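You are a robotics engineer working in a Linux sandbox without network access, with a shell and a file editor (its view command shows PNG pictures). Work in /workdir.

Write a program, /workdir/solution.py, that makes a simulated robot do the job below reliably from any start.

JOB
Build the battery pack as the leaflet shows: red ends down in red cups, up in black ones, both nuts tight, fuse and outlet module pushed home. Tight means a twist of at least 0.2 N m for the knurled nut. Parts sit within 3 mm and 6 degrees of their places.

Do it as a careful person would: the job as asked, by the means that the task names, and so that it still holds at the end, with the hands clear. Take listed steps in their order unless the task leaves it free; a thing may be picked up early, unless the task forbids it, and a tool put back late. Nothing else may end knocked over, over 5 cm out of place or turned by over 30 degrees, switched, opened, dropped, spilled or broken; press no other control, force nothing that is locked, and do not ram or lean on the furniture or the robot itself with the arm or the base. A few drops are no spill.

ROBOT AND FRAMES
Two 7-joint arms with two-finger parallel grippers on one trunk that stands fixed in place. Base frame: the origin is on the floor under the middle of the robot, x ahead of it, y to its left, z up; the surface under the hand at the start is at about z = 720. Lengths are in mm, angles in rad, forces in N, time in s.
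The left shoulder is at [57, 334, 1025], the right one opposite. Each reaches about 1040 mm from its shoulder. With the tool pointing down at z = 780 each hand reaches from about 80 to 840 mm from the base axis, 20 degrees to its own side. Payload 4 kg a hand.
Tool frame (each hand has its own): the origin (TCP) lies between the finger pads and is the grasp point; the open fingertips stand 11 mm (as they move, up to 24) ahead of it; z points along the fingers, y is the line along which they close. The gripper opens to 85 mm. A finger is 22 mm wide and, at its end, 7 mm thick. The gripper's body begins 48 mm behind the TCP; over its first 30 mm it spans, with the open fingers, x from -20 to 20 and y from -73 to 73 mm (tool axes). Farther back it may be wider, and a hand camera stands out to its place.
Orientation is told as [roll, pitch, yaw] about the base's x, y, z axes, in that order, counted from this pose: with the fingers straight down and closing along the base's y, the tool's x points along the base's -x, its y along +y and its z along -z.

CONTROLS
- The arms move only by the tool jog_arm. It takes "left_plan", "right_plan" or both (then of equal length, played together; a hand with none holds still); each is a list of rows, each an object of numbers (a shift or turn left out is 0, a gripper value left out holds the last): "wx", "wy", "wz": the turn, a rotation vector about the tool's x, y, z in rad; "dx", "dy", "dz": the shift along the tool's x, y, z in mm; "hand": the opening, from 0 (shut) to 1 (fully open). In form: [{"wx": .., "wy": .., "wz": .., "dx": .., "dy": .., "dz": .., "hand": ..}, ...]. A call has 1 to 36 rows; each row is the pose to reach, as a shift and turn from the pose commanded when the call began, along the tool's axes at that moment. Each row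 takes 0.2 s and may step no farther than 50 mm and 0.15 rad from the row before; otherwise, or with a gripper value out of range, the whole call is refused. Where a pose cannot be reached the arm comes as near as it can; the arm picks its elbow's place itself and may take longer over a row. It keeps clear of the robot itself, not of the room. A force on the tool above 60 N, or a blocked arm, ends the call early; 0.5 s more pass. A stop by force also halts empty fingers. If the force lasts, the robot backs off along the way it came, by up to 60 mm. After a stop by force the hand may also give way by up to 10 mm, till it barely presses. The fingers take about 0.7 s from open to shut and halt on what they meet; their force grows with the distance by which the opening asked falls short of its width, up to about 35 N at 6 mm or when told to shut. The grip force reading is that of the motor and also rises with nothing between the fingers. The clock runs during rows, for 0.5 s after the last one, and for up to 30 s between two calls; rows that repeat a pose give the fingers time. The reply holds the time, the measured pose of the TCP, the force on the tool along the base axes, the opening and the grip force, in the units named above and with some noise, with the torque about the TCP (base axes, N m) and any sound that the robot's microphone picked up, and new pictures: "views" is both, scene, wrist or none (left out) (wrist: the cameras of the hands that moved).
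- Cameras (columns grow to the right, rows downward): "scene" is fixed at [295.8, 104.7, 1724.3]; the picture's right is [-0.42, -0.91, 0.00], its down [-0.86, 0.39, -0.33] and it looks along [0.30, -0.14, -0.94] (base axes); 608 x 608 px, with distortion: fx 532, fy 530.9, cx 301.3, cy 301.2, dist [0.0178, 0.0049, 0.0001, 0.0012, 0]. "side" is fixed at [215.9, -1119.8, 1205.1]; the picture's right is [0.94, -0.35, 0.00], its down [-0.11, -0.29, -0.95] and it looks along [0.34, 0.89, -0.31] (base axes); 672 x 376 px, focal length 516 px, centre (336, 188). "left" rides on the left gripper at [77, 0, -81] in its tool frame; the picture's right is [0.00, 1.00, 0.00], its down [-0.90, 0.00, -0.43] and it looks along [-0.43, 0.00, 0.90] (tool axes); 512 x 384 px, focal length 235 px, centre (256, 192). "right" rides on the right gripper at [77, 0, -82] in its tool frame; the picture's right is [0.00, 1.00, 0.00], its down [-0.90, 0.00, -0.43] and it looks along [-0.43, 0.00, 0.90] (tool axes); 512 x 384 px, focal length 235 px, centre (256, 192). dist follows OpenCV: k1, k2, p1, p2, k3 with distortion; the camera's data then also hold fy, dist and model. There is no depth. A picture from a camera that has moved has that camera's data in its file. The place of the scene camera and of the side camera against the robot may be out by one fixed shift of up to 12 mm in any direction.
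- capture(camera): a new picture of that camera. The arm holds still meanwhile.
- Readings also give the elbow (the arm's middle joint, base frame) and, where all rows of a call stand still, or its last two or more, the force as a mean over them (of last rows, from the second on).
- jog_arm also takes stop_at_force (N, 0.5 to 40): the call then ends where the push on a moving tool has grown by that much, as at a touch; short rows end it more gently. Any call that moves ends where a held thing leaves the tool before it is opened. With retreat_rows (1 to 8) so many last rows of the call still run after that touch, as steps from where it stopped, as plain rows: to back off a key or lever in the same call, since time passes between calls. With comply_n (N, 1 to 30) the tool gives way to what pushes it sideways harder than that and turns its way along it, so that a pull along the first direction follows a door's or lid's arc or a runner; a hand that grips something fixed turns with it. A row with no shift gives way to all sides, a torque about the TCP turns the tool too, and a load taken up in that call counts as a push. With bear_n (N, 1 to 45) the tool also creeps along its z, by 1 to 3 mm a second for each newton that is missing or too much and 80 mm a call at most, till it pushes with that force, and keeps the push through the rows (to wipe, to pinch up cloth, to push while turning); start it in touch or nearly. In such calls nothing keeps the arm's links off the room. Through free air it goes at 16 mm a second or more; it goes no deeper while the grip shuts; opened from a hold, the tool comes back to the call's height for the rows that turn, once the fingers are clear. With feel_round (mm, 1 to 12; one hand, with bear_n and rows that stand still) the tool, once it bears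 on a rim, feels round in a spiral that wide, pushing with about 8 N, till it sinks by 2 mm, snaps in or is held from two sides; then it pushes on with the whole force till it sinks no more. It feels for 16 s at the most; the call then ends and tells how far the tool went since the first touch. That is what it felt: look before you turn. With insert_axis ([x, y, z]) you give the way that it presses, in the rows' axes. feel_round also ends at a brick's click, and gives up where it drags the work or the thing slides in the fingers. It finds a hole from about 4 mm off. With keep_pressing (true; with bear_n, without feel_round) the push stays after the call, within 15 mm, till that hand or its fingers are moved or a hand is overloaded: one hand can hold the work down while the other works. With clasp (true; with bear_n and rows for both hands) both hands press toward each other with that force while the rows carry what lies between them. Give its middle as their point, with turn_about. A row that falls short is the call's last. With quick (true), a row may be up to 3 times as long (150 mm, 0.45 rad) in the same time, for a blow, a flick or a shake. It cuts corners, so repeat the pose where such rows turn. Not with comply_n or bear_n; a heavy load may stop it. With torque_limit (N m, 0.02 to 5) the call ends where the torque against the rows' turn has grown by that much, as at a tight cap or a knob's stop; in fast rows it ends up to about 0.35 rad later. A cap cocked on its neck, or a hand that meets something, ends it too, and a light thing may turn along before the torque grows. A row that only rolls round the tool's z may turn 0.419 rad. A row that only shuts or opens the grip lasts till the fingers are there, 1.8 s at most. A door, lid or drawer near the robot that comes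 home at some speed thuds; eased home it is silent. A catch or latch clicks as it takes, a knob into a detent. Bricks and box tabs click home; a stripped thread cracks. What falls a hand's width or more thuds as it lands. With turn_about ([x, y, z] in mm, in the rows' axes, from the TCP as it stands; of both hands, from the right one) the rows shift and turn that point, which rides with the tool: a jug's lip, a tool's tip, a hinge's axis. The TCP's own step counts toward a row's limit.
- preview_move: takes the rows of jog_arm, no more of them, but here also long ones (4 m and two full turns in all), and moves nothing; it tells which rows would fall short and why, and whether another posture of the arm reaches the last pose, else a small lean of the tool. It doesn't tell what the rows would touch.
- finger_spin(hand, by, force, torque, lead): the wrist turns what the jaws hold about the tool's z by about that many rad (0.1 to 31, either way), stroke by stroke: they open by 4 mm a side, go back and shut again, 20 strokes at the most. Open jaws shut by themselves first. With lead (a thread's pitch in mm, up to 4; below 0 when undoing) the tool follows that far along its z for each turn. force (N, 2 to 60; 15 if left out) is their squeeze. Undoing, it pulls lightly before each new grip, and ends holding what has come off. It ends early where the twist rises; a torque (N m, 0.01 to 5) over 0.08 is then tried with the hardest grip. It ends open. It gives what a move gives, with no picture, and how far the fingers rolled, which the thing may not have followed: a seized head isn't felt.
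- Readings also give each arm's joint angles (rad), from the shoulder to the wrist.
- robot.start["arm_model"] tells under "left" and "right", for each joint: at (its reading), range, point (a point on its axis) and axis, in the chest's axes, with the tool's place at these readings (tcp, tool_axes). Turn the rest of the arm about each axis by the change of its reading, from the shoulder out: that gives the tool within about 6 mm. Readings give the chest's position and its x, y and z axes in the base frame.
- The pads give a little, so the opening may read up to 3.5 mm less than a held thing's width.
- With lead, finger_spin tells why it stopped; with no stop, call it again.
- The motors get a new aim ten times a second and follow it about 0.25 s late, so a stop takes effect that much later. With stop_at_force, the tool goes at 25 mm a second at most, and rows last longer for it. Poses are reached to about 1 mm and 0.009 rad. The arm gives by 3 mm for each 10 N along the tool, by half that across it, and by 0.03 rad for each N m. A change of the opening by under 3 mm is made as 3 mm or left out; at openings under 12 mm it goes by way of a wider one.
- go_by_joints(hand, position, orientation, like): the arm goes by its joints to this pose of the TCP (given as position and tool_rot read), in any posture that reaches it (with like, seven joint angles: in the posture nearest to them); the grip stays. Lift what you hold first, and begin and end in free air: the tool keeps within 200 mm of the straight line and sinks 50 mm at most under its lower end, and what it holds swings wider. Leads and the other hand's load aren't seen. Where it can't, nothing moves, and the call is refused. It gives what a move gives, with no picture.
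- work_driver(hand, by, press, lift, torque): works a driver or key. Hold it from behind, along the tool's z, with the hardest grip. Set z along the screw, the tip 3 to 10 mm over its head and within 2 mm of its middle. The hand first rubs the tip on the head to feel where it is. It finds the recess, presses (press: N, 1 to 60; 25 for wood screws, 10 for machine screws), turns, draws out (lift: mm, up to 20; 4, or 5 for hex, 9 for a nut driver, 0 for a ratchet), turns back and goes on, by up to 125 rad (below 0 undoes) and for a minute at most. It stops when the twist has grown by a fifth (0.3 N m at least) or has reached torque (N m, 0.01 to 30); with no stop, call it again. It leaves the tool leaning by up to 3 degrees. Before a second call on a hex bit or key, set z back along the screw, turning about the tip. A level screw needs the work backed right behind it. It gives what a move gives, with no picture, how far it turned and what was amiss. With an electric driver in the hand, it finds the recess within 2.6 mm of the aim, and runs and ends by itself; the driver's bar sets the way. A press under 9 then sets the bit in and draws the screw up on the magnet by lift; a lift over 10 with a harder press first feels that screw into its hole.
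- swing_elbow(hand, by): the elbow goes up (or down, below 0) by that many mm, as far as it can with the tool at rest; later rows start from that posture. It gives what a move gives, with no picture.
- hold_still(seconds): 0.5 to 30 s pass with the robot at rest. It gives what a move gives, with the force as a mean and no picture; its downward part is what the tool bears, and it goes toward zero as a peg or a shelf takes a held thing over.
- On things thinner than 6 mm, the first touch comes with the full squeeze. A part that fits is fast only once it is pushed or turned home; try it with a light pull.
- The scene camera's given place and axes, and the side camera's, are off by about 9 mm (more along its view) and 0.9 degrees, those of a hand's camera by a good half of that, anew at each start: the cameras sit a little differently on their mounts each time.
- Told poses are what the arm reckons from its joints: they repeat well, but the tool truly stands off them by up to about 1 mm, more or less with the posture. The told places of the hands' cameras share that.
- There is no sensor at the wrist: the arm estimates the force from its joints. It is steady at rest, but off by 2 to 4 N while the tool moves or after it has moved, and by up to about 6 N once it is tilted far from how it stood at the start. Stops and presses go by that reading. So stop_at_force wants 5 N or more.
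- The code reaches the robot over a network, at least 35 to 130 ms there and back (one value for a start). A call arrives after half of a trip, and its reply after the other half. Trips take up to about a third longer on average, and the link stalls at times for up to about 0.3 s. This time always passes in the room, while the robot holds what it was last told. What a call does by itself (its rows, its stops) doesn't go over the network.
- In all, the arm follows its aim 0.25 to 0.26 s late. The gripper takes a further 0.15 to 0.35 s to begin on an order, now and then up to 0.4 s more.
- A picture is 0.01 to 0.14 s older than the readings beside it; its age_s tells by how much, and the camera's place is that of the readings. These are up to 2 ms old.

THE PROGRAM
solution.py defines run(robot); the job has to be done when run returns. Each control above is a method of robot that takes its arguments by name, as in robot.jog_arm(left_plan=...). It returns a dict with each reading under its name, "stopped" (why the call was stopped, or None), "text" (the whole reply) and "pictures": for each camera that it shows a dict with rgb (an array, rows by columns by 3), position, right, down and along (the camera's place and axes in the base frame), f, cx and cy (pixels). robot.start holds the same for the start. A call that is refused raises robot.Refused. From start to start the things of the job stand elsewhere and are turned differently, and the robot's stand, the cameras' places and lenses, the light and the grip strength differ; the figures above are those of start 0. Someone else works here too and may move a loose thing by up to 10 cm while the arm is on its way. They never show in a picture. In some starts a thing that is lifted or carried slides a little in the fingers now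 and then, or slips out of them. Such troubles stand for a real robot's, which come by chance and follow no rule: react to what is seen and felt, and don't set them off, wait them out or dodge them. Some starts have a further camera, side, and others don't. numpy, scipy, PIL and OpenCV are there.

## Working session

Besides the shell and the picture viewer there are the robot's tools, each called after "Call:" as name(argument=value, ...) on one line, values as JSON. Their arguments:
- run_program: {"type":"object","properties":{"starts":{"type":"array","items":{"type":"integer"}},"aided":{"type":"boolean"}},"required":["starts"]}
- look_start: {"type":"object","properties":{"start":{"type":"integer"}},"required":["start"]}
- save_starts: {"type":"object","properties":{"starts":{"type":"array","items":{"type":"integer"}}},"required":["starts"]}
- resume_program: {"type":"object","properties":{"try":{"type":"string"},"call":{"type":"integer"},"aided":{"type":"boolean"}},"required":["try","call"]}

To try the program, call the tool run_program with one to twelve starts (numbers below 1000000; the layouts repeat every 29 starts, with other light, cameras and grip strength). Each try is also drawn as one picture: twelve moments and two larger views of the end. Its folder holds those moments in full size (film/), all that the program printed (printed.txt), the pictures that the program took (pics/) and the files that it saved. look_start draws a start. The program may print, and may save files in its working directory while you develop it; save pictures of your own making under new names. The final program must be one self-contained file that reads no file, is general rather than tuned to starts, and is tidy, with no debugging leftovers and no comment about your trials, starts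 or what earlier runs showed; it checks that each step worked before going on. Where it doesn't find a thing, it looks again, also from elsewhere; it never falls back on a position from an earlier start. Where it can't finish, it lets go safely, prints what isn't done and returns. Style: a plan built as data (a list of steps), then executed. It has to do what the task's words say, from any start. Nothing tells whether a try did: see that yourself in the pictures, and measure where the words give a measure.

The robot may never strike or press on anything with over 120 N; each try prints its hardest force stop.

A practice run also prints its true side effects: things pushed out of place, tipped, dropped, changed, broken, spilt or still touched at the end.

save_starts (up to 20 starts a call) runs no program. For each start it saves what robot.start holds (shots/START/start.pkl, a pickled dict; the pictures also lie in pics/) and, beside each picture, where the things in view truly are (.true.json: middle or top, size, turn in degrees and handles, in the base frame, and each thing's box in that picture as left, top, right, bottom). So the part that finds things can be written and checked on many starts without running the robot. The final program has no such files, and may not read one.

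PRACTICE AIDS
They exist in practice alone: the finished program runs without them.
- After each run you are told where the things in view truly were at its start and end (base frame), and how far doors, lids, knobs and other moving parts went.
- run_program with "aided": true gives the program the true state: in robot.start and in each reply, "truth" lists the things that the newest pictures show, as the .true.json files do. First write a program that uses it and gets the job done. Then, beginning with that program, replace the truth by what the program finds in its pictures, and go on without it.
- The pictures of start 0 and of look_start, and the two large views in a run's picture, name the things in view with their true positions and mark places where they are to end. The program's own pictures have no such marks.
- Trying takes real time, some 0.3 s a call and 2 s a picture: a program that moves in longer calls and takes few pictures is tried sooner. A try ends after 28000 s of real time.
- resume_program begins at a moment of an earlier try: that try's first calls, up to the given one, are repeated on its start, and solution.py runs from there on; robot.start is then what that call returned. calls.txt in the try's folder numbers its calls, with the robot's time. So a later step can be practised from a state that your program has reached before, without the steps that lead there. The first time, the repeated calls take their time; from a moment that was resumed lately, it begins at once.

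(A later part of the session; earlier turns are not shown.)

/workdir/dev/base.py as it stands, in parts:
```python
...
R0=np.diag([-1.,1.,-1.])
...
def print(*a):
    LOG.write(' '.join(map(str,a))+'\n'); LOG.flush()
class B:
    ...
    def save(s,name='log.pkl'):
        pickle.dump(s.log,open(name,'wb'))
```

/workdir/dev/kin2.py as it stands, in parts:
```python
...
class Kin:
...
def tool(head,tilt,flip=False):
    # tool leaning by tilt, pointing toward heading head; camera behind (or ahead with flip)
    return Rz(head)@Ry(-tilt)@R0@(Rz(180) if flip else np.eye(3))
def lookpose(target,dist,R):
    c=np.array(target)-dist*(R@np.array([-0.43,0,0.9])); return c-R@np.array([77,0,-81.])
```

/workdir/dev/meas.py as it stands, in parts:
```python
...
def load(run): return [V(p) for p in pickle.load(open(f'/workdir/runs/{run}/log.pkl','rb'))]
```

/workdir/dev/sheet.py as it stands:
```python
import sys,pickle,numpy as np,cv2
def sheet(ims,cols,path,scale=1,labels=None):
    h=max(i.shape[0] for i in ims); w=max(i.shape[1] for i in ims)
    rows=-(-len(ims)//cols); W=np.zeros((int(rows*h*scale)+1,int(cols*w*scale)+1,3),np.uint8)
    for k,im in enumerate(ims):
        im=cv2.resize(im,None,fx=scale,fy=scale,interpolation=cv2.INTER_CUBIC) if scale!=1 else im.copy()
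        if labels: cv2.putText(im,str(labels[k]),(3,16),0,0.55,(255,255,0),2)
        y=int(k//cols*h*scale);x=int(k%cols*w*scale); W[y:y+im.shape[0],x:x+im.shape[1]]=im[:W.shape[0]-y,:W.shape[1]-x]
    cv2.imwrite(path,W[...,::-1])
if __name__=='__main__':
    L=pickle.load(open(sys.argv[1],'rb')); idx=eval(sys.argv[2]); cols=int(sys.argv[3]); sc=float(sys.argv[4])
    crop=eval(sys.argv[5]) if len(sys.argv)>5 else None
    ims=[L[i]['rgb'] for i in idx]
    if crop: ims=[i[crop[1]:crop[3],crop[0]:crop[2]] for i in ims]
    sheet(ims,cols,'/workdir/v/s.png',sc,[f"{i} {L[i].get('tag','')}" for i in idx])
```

View /workdir/start0/pics/000_scene.png

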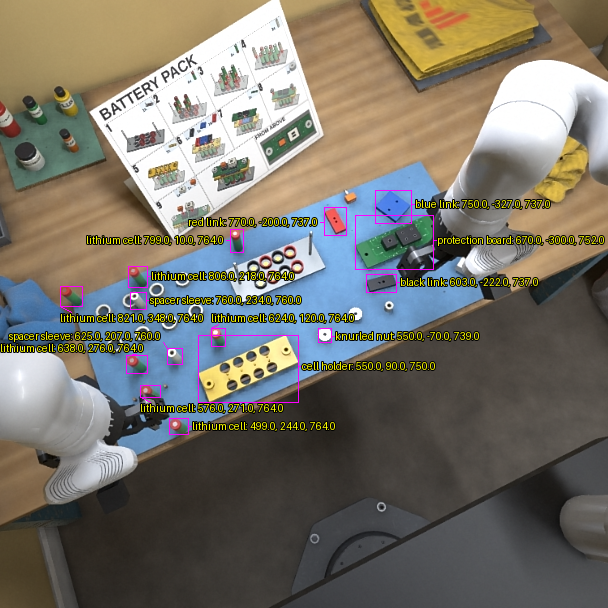

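```bash
cd /workdir; python3 - <<'E'
import pickle
for r in ['003_start0','004_start1','005_start1']:
    L=pickle.load(open(f'runs/{r}/log.pkl','rb'))
    print(r,[(i,l['cam'][0],l['tag']) for i,l in enumerate(L)])
E
python3 dev/sheet.py runs/004_start1/log.pkl "[0,2,4,6,8,10]" 3 1
```

```text
003_start0 [(0, 'r', 'base'), (1, 'r', 'base'), (2, 'r', 'board'), (3, 'r', 'fuse'), (4, 'r', 'fuse'), (5, 'r', 'outlet'), (6, 'r', 'outlet'), (7, 'r', 'nuts'), (8, 'r', 'leaf'), (9, 'r', 'leaf'), (10, 'l', 'holder'), (11, 'l', 'holder')]
004_start1 [(0, 'r', 'base'), (1, 'r', 'base'), (2, 'r', 'base'), (3, 'r', 'base'), (4, 'r', 'base'), (5, 'r', 'base'), (6, 'r', 'board'), (7, 'r', 'board'), (8, 'r', 'board'), (9, 'r', 'over'), (10, 'l', 'base'), (11, 'l', 'base'), (12, 'l', 'base'), (13, 'l', 'base'), (14, 'l', 'base'), (15, 'l', 'holder'), (16, 'l', 'holder'), (17, 'l', 'holder'), (18, 'l', 'over'), (19, 's', 'scene')]
005_start1 [(0, 'r', 'base'), (1, 'r', 'base'), (2, 'r', 'base'), (3, 'r', 'base'), (4, 'r', 'base'), (5, 'r', 'base'), (6, 'r', 'blue link'), (7, 'r', 'blue link'), (8, 'r', 'black link'), (9, 'r', 'black link'), (10, 'r', 'knurled nut'), (11, 'r', 'knurled nut'), (12, 'r', 'far'), (13, 'r', 'far'), (14, 'r', 'far'), (15, 'r', 'far'), (16, 'r', 'far'), (17, 'l', 'base'), (18, 'l', 'base'), (19, 'l', 'base'), (20, 'l', 'base'), (21, 'l', 'own85'), (22, 'l', 'own55'), (23, 'l', 'own32'), (24, 'l', 'own18'), (25, 'l', 'own0'), (26, 'r', 'side0'), (27, 'r', 'side85'), (28, 'r', 'front85'), (29, 'r', 'front55'), (30, 'r', 'front18'), (31, 's', 'side')]
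```

View /workdir/v/s.png

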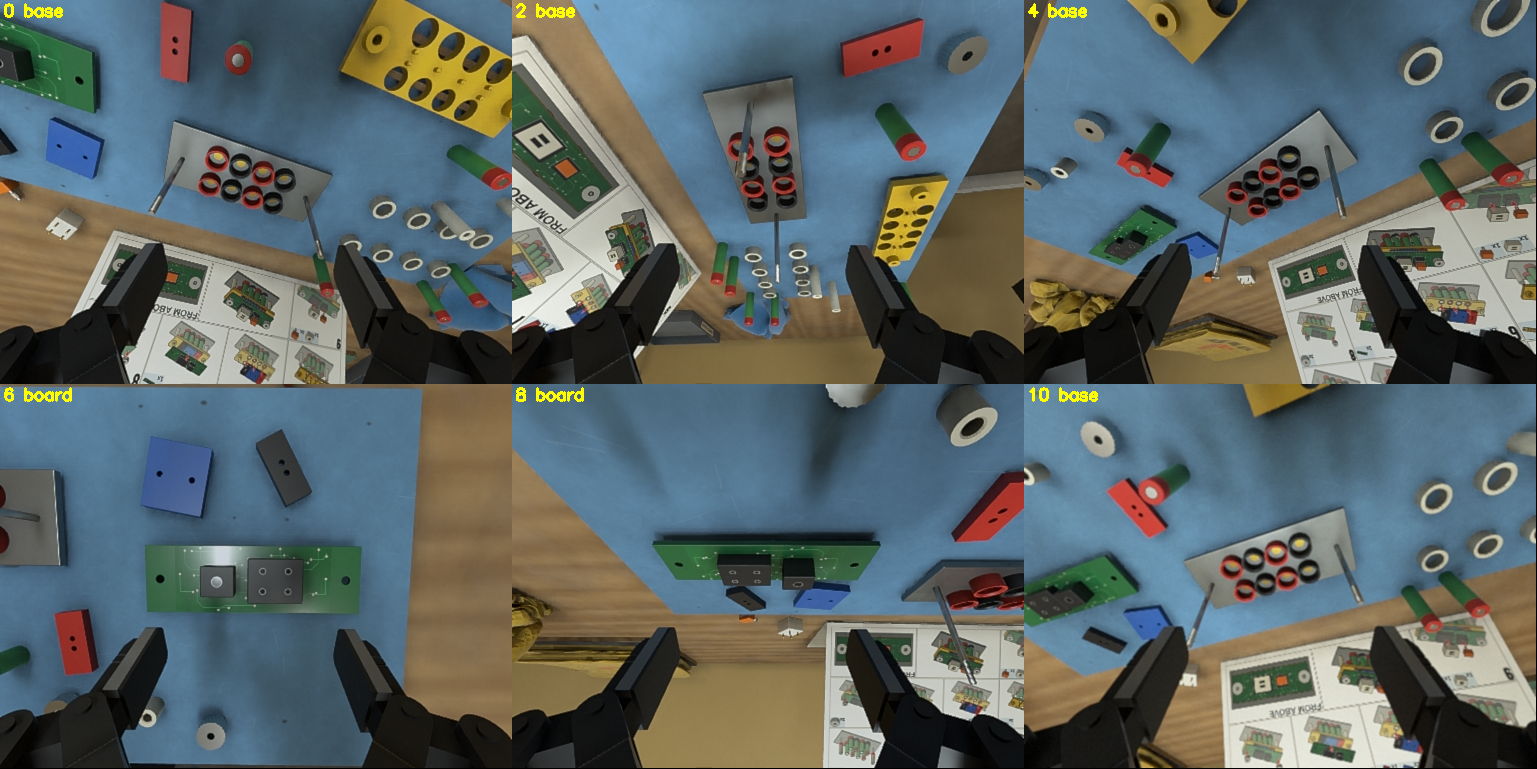

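```bash
cd /workdir; python3 dev/sheet.py runs/003_start0/log.pkl "[3,4,5,6,7,8]" 3 1.25
```

```text
(no output)
```

View /workdir/v/s.png

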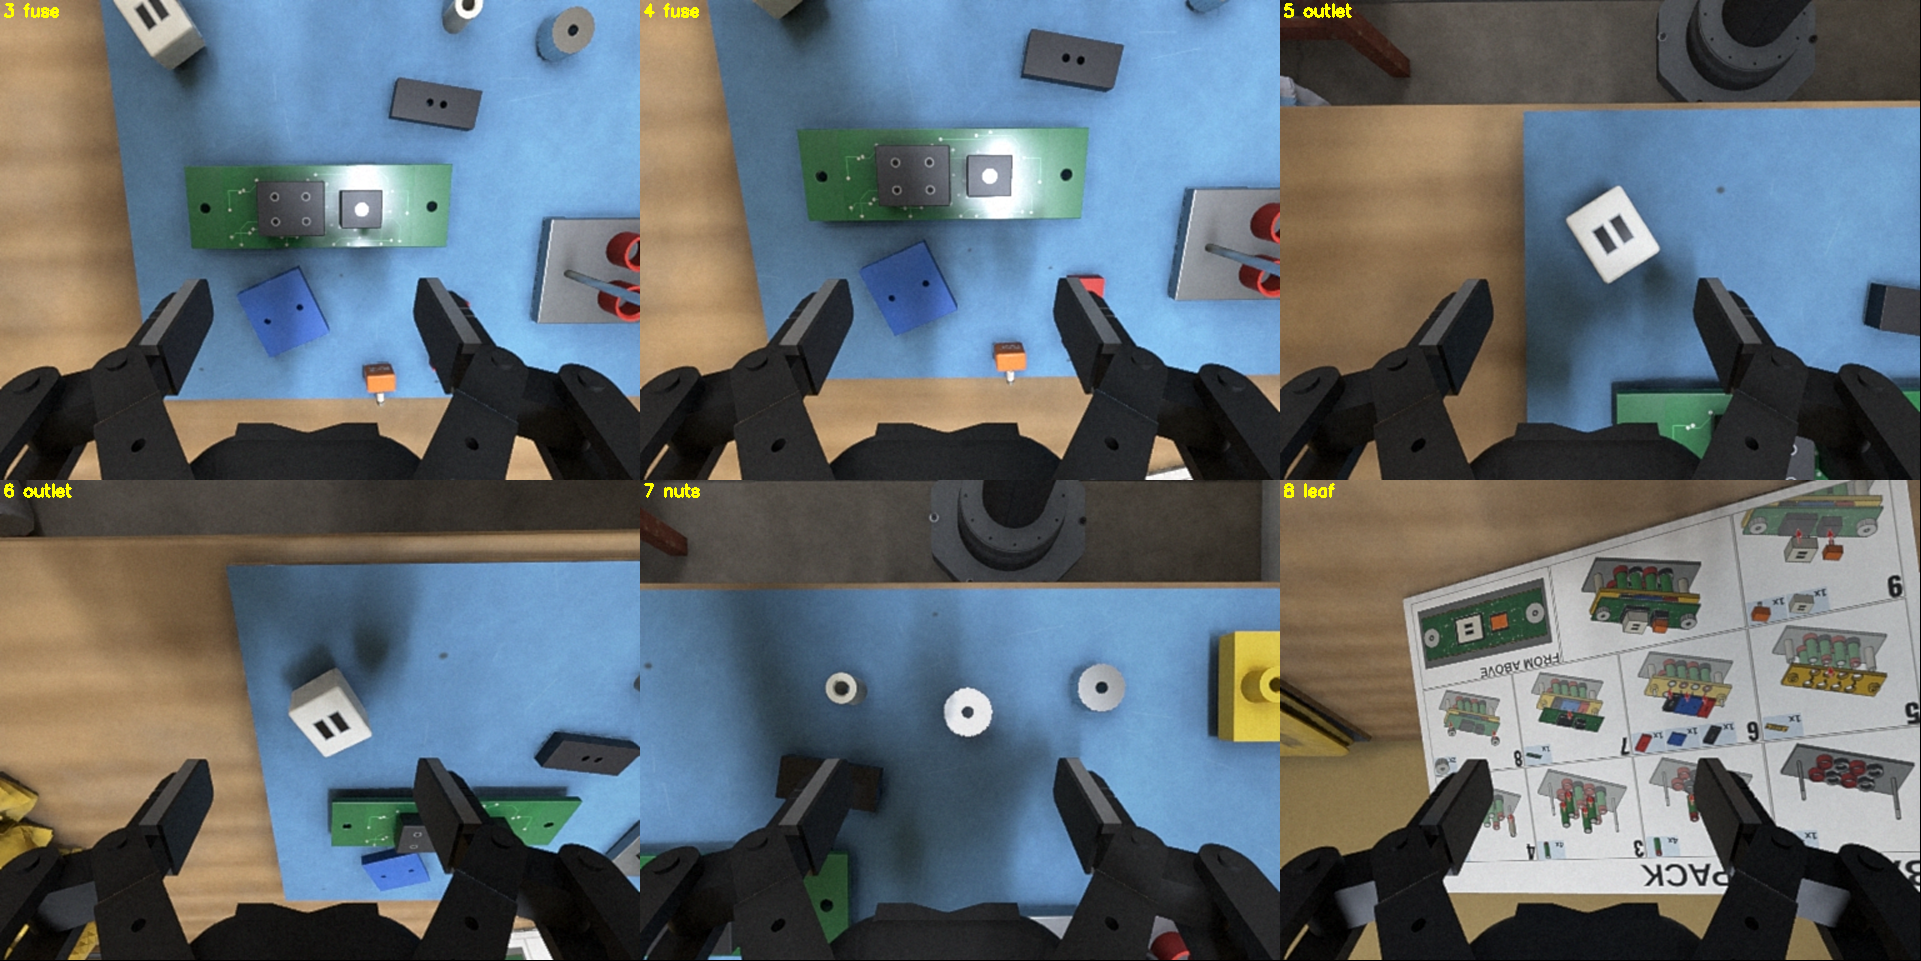

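View /workdir/v/o0.png

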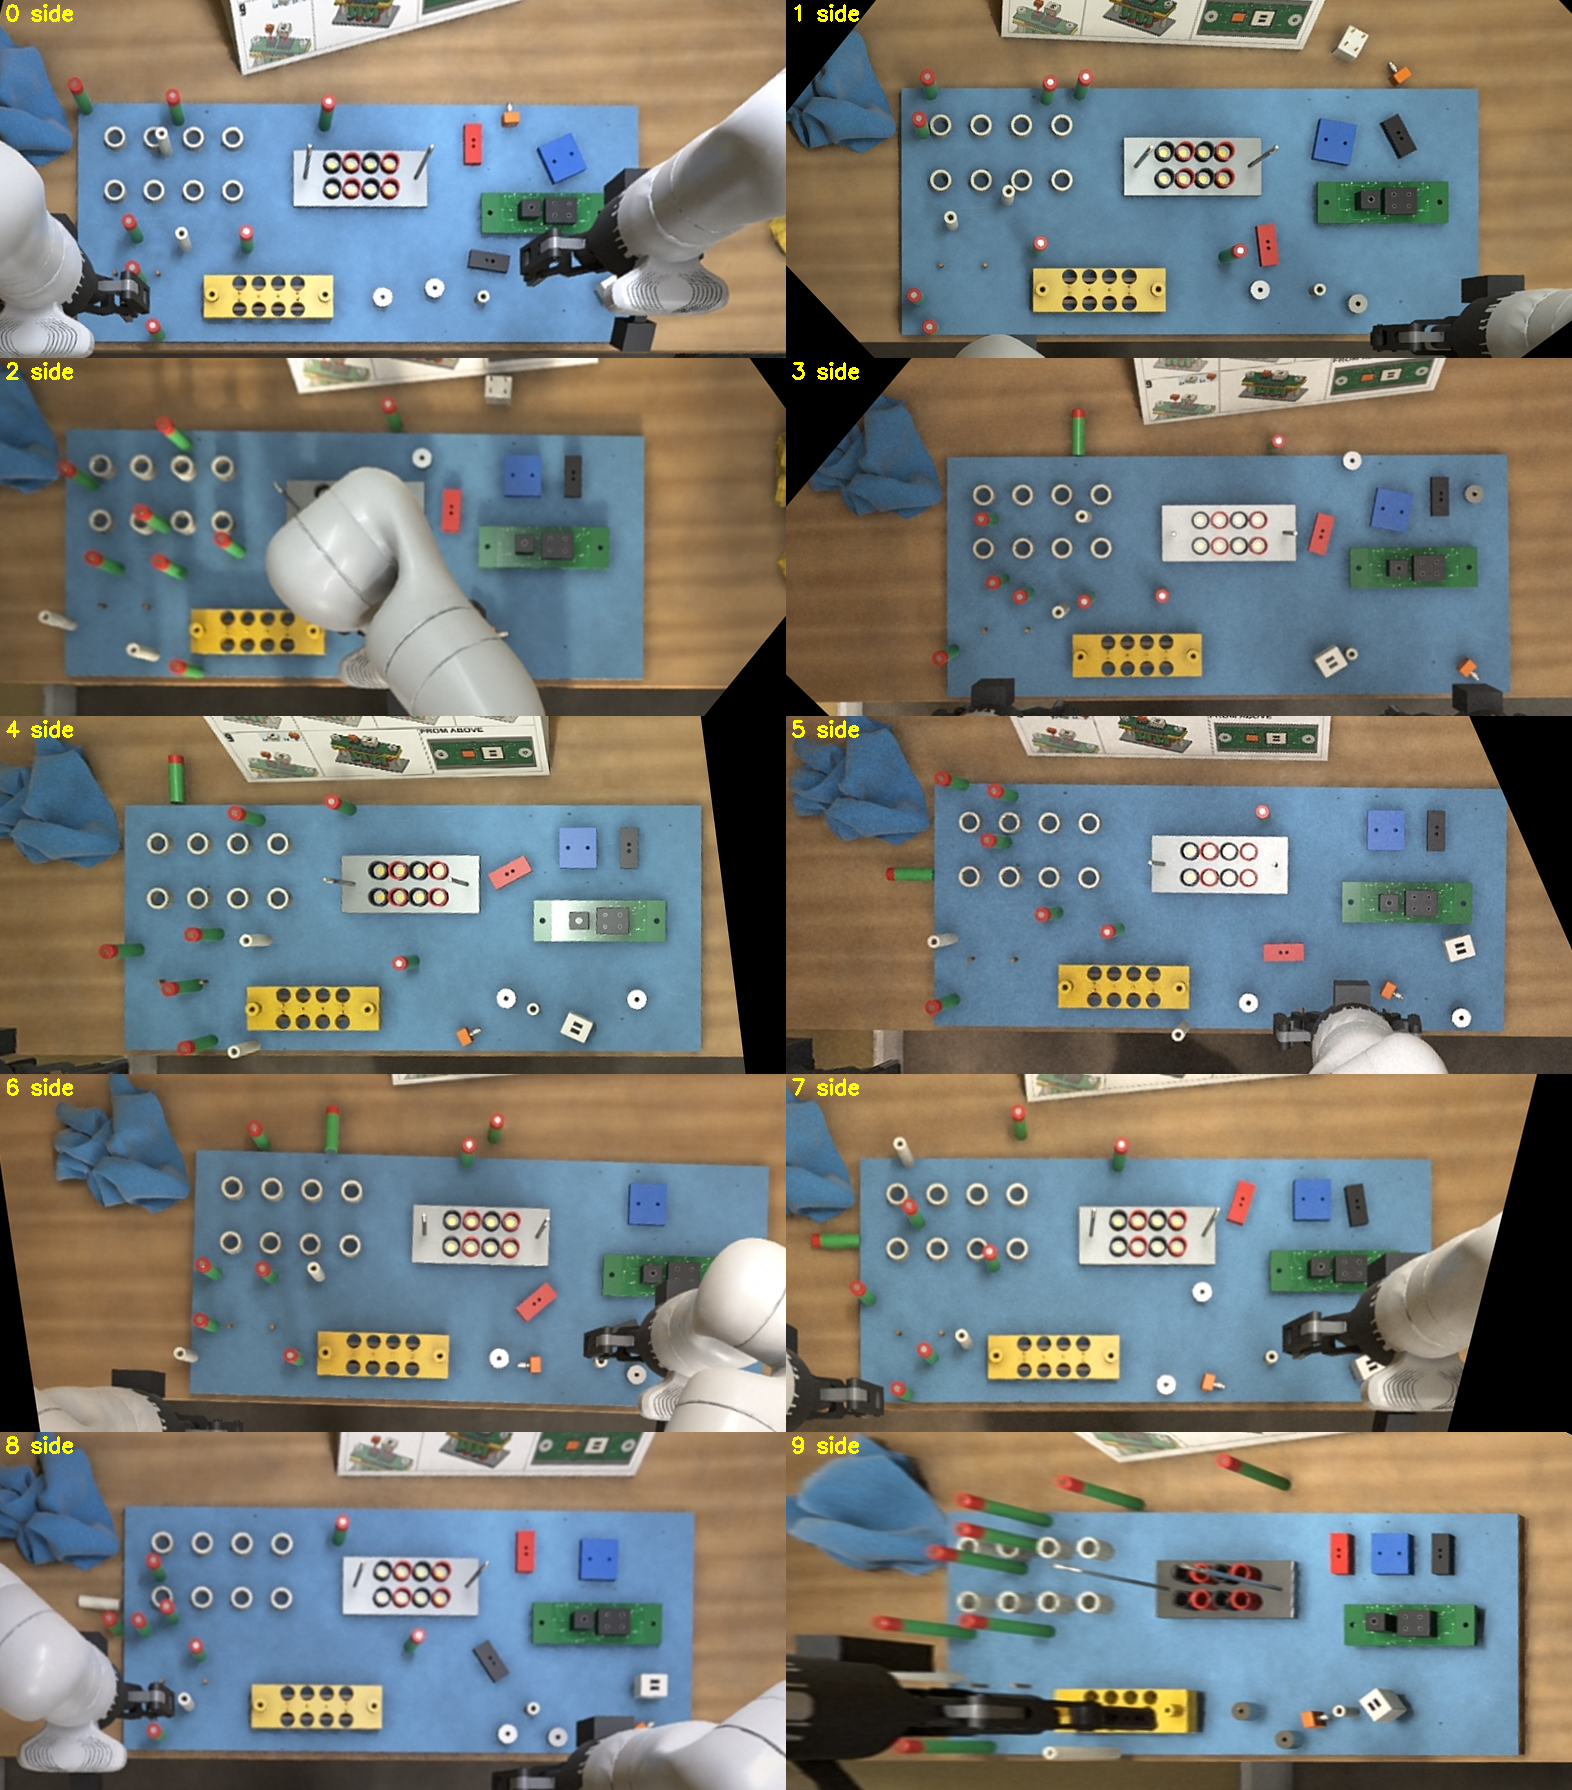

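```bash
cd /workdir; python3 - <<'E'
import pickle,json,numpy as np
L=pickle.load(open('runs/005_start1/log.pkl','rb'))
for i in (10,12,13):
    t=L[i]['read'].get('truth'); t=t['things'] if isinstance(t,dict) else t
    print(i,[x['name'] for x in t])
print(L[10]['read']['text'][:1500])
print({k:v for k,v in L[10].items() if k not in('rgb','read')})
for s in range(29):
    T=json.load(open(f'shots/{s}/pics/000_scene.true.json'))['things']
    st=pickle.load(open(f'shots/{s}/start.pkl','rb'))
    yh=[x for x in T if x['name']=='cell holder']
    P=np.array([x['centre'] for x in T]); yh=yh[0]['centre'][1] if yh else np.nan
    print(s,yh,P[:,0].min(),P[:,0].max(),P[:,1].min()-yh,P[:,1].max()-yh,np.round(st['left_position']),np.round(st['right_position']),np.round(st['left_joint angles'],1))
E
```

```text
10 ['lithium cell', 'lithium cell', 'lithium cell', 'lithium cell', 'lithium cell', 'lithium cell', 'lithium cell', 'lithium cell', 'spacer sleeve', 'spacer sleeve', 'cell holder', 'red link', 'blue link', 'black link', 'protection board', 'knurled nut']
12 ['lithium cell', 'lithium cell', 'lithium cell', 'lithium cell', 'lithium cell', 'lithium cell', 'lithium cell', 'lithium cell', 'spacer sleeve', 'spacer sleeve', 'cell holder', 'red link', 'blue link', 'black link', 'protection board', 'knurled nut']
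13 ['lithium cell', 'lithium cell', 'lithium cell', 'lithium cell', 'lithium cell', 'lithium cell', 'lithium cell', 'lithium cell', 'spacer sleeve', 'spacer sleeve', 'cell holder', 'red link', 'blue link', 'black link', 'protection board', 'knurled nut']
clock: 93.9
left_position: [450.0, 450.3, 1000.2]
left_tool_rot: [-0.002, -0.002, 0.0]
left_force: [2.1, -0.4, -0.2]
left_mean force: [2.2, -0.35, -0.26]
left_ft_torque: [0.12, 0.3, -0.03]
left_opening: 85.2
left_finger_force: 0.0
left_joint angles: [-1.133, 0.803, -1.576, 1.651, 0.805, 1.517, 2.641]
left_elbow: [175.8, 605.0, 1321.0]
right_position: [497.3, -313.8, 792.6]
right_tool_rot: [-0.003, 0.435, 3.142]
right_force: [1.2, -0.1, -0.7]
right_mean force: [1.24, -0.1, -0.68]
right_ft_torque: [0.03, 0.26, -0.06]
right_opening: 85.2
right_finger_force: 0.0
right_joint angles: [0.049, 0.576, 0.003, 2.316, -0.077, -0.185, 0.033]
right_elbow: [289.0, -323.8, 1378.0]
right joints allow a turn about the tool's z of: [4.538, -4.538]
chest position: [-0.0, 0.0, 1024.8]
chest axes: [[1.0, 0.0, 0.0], [0.0, 1.0, 0.0], [0.0, 0.0, 1.0]]
{'position': array([ 533.2, -313.4,  899.6]), 'right': array([-5.0e-04, -1.0e+00, -4.1e-03]), 'down': array([-1.0e+00,  4.0e-04,  9.4e-03]), 'along': array([-0.0094,  0.0041, -1.    ]), 'f': 235.1, 'cx': 256.0, 'cy': 192.0, 'age_s': 0.048, 'tag': 'knurled nut', 'cam': 'right'}
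0 90.0 499.0 821.0 -417.0 303.0 [ 466.  280. 1019.] [ 498. -216. 1034.] [-0.6  0.5 -1.1  1.6  0.4  1.3  2.6]
1 40.0 499.0 822.0 -415.0 247.0 [ 427.  171. 1061.] [ 479. -256.  999.] [-0.1  0.3 -0.6  1.5  0.2  1.4  2.6]
2 90.0 497.0 846.0 -430.0 262.0 [ 512.  319. 1011.] [ 520. -159.  973.] [-0.6  0.6 -1.   1.5  0.5  1.4  2.7]
3 -10.0 550.0 864.0 -430.0 261.0 [533. 108. 990.] [ 528. -339. 1004.] [ 0.2  0.6 -0.5  1.3  0.3  1.3  2.5]
4 40.0 497.0 866.0 -430.0 250.0 [ 520.  158. 1031.] [ 481. -253. 1028.] [ 0.1  0.5 -0.5  1.3  0.2  1.4  2.6]
5 -10.0 492.0 828.0 -467.0 303.0 [490. 234. 978.] [ 552. -298.  983.] [-0.4  0.6 -1.   1.6  0.5  1.3  2.5]
6 -60.0 541.0 863.0 -390.0 267.0 [ 443.  119. 1056.] [ 543. -354.  989.] [ 0.1  0.4 -0.6  1.4  0.2  1.4  2.5]
7 90.0 501.0 869.0 -422.0 303.0 [ 450.  306. 1078.] [ 507. -195. 1054.] [-0.8  0.6 -1.5  1.5  0.6  1.6  2.5]
8 40.0 510.0 786.0 -393.0 305.0 [509. 276. 987.] [ 427. -171. 1064.] [-0.6  0.7 -1.3  1.5  0.7  1.4  2.4]
9 -10.0 492.0 875.0 -430.0 253.0 [ 522.  152. 1017.] [ 525. -344.  986.] [-0.   0.6 -0.7  1.3  0.3  1.4  2.5]
10 90.0 515.0 871.0 -430.0 302.0 [ 509.  344. 1004.] [ 533. -103.  999.] [ 0.7  0.6  1.2  1.6 -0.5  1.4 -2.6]
11 -10.0 493.0 824.0 -390.0 210.0 [ 438.  140. 1079.] [ 486. -243. 1032.] [ 0.2  0.3 -0.4  1.4  0.1  1.4  2.6]
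12 40.0 509.0 860.0 -430.0 258.0 [540. 318. 975.] [ 513. -179. 1041.] [-0.5  0.6 -0.8  1.5  0.4  1.3  2.7]
13 140.0 532.0 871.0 -430.0 257.0 [ 495.  225. 1023.] [ 515. -174.  994.] [-0.1  0.4 -0.5  1.5  0.2  1.3  2.7]
14 40.0 544.0 827.0 -430.0 311.0 [ 508.  192. 1029.] [ 432. -160. 1081.] [-0.2  0.5 -0.9  1.4  0.4  1.4  2.5]
15 90.0 514.0 822.0 -430.0 303.0 [ 478.  258. 1028.] [ 527. -133. 1001.] [-0.3  0.4 -0.7  1.5  0.2  1.3  2.7]
16 -60.0 491.0 868.0 -430.0 240.0 [533. 105. 974.] [ 527. -341. 1003.] [ 0.2  0.6 -0.5  1.3  0.3  1.3  2.5]
17 40.0 514.0 821.0 -430.0 314.0 [556. 289. 983.] [ 516. -169. 1024.] [-0.4  0.6 -0.8  1.4  0.4  1.3  2.7]
18 40.0 539.0 866.0 -452.0 249.0 [ 489.  236. 1040.] [ 512. -184. 1035.] [-0.5  0.6 -1.2  1.5  0.6  1.5  2.4]
19 40.0 515.0 864.0 -430.0 260.0 [ 483.  250. 1036.] [ 495. -226. 1046.] [-0.5  0.5 -1.   1.5  0.4  1.4  2.6]
20 -60.0 495.0 844.0 -430.0 233.0 [ 528.  127. 1028.] [ 482. -359. 1033.] [ 0.   0.6 -0.7  1.2  0.4  1.4  2.4]
21 40.0 538.0 863.0 -430.0 284.0 [ 501.  210. 1012.] [ 501. -212. 1043.] [-0.3  0.5 -0.9  1.5  0.4  1.3  2.5]
22 40.0 498.0 770.0 -390.0 303.0 [ 425.  175. 1072.] [ 469. -275. 1029.] [-0.1  0.3 -0.6  1.5  0.2  1.4  2.6]
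23 40.0 524.0 814.0 -455.0 303.0 [ 498.  218. 1042.] [ 507. -194. 1011.] [-0.1  0.4 -0.5  1.4  0.2  1.4  2.7]
24 140.0 513.0 869.0 -415.0 262.0 [ 500.  302. 1005.] [ 515. -173. 1030.] [-0.6  0.6 -1.1  1.5  0.5  1.3  2.6]
25 40.0 504.0 868.0 -415.0 303.0 [549. 301. 975.] [ 536. -223.  996.] [-0.3  0.6 -0.6  1.4  0.3  1.2  2.8]
26 90.0 512.0 822.0 -421.0 298.0 [482. 252. 991.] [ 434. -152. 1081.] [-0.5  0.5 -1.   1.6  0.5  1.3  2.5]
27 -10.0 548.0 797.0 -390.0 265.0 [ 432.  159. 1074.] [ 501. -311.  994.] [-0.   0.3 -0.6  1.5  0.2  1.4  2.5]
28 90.0 532.0 816.0 -430.0 311.0 [490. 236. 990.] [ 510. -189.  981.] [-0.2  0.4 -0.7  1.6  0.3  1.2  2.7]
```

```bash
cd /workdir; cat > dev/e4.py <<'E'
def run(robot):
    np.set_printoptions(suppress=True,linewidth=200)
    b=B(robot); t00=time.time(); K={h:Kin(robot.start,h) for h in('left','right')}
    def timed(f,*a,**k):
        t=time.time(); c=b.last['clock']; r=f(*a,**k); print('  real %.1f sim %.1f'%(time.time()-t,b.last['clock']-c),f.__name__); return r
    def look(h,target,dist,head,tilt,flip):
        R=tool(head,tilt,flip); r=timed(gj,b,K,h,lookpose(target,dist,R),R)
        if r: timed(b.call,'hold_still',seconds=0.5); timed(b.shot,h,'survey')
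    timed(gj,b,K,'left',[420,420,1000],R0)
    for h,s,mid in(('right',-1,-50),('left',1,-50)):
        for x,y,d,head,tilt,flip in((620,330,330,0,0,0),(660,90,330,-25,5,0),(690,190,330,-90,12,0),(740,110,330,-25,25,1),(760,340,330,0,25,1),(570,250,310,0,20,1)):
            look(h,[x,mid+s*y,732],d,head*s,tilt,flip)
        if h=='right': timed(gj,b,K,'right',[420,-480,1000],tool(0,10,1))
    timed(b.shot,'scene','scene')
    b.save(); print(time.time()-t00)
E
cat dev/base.py dev/kin2.py dev/e4.py > solution.py
```

```text
(no output)
```

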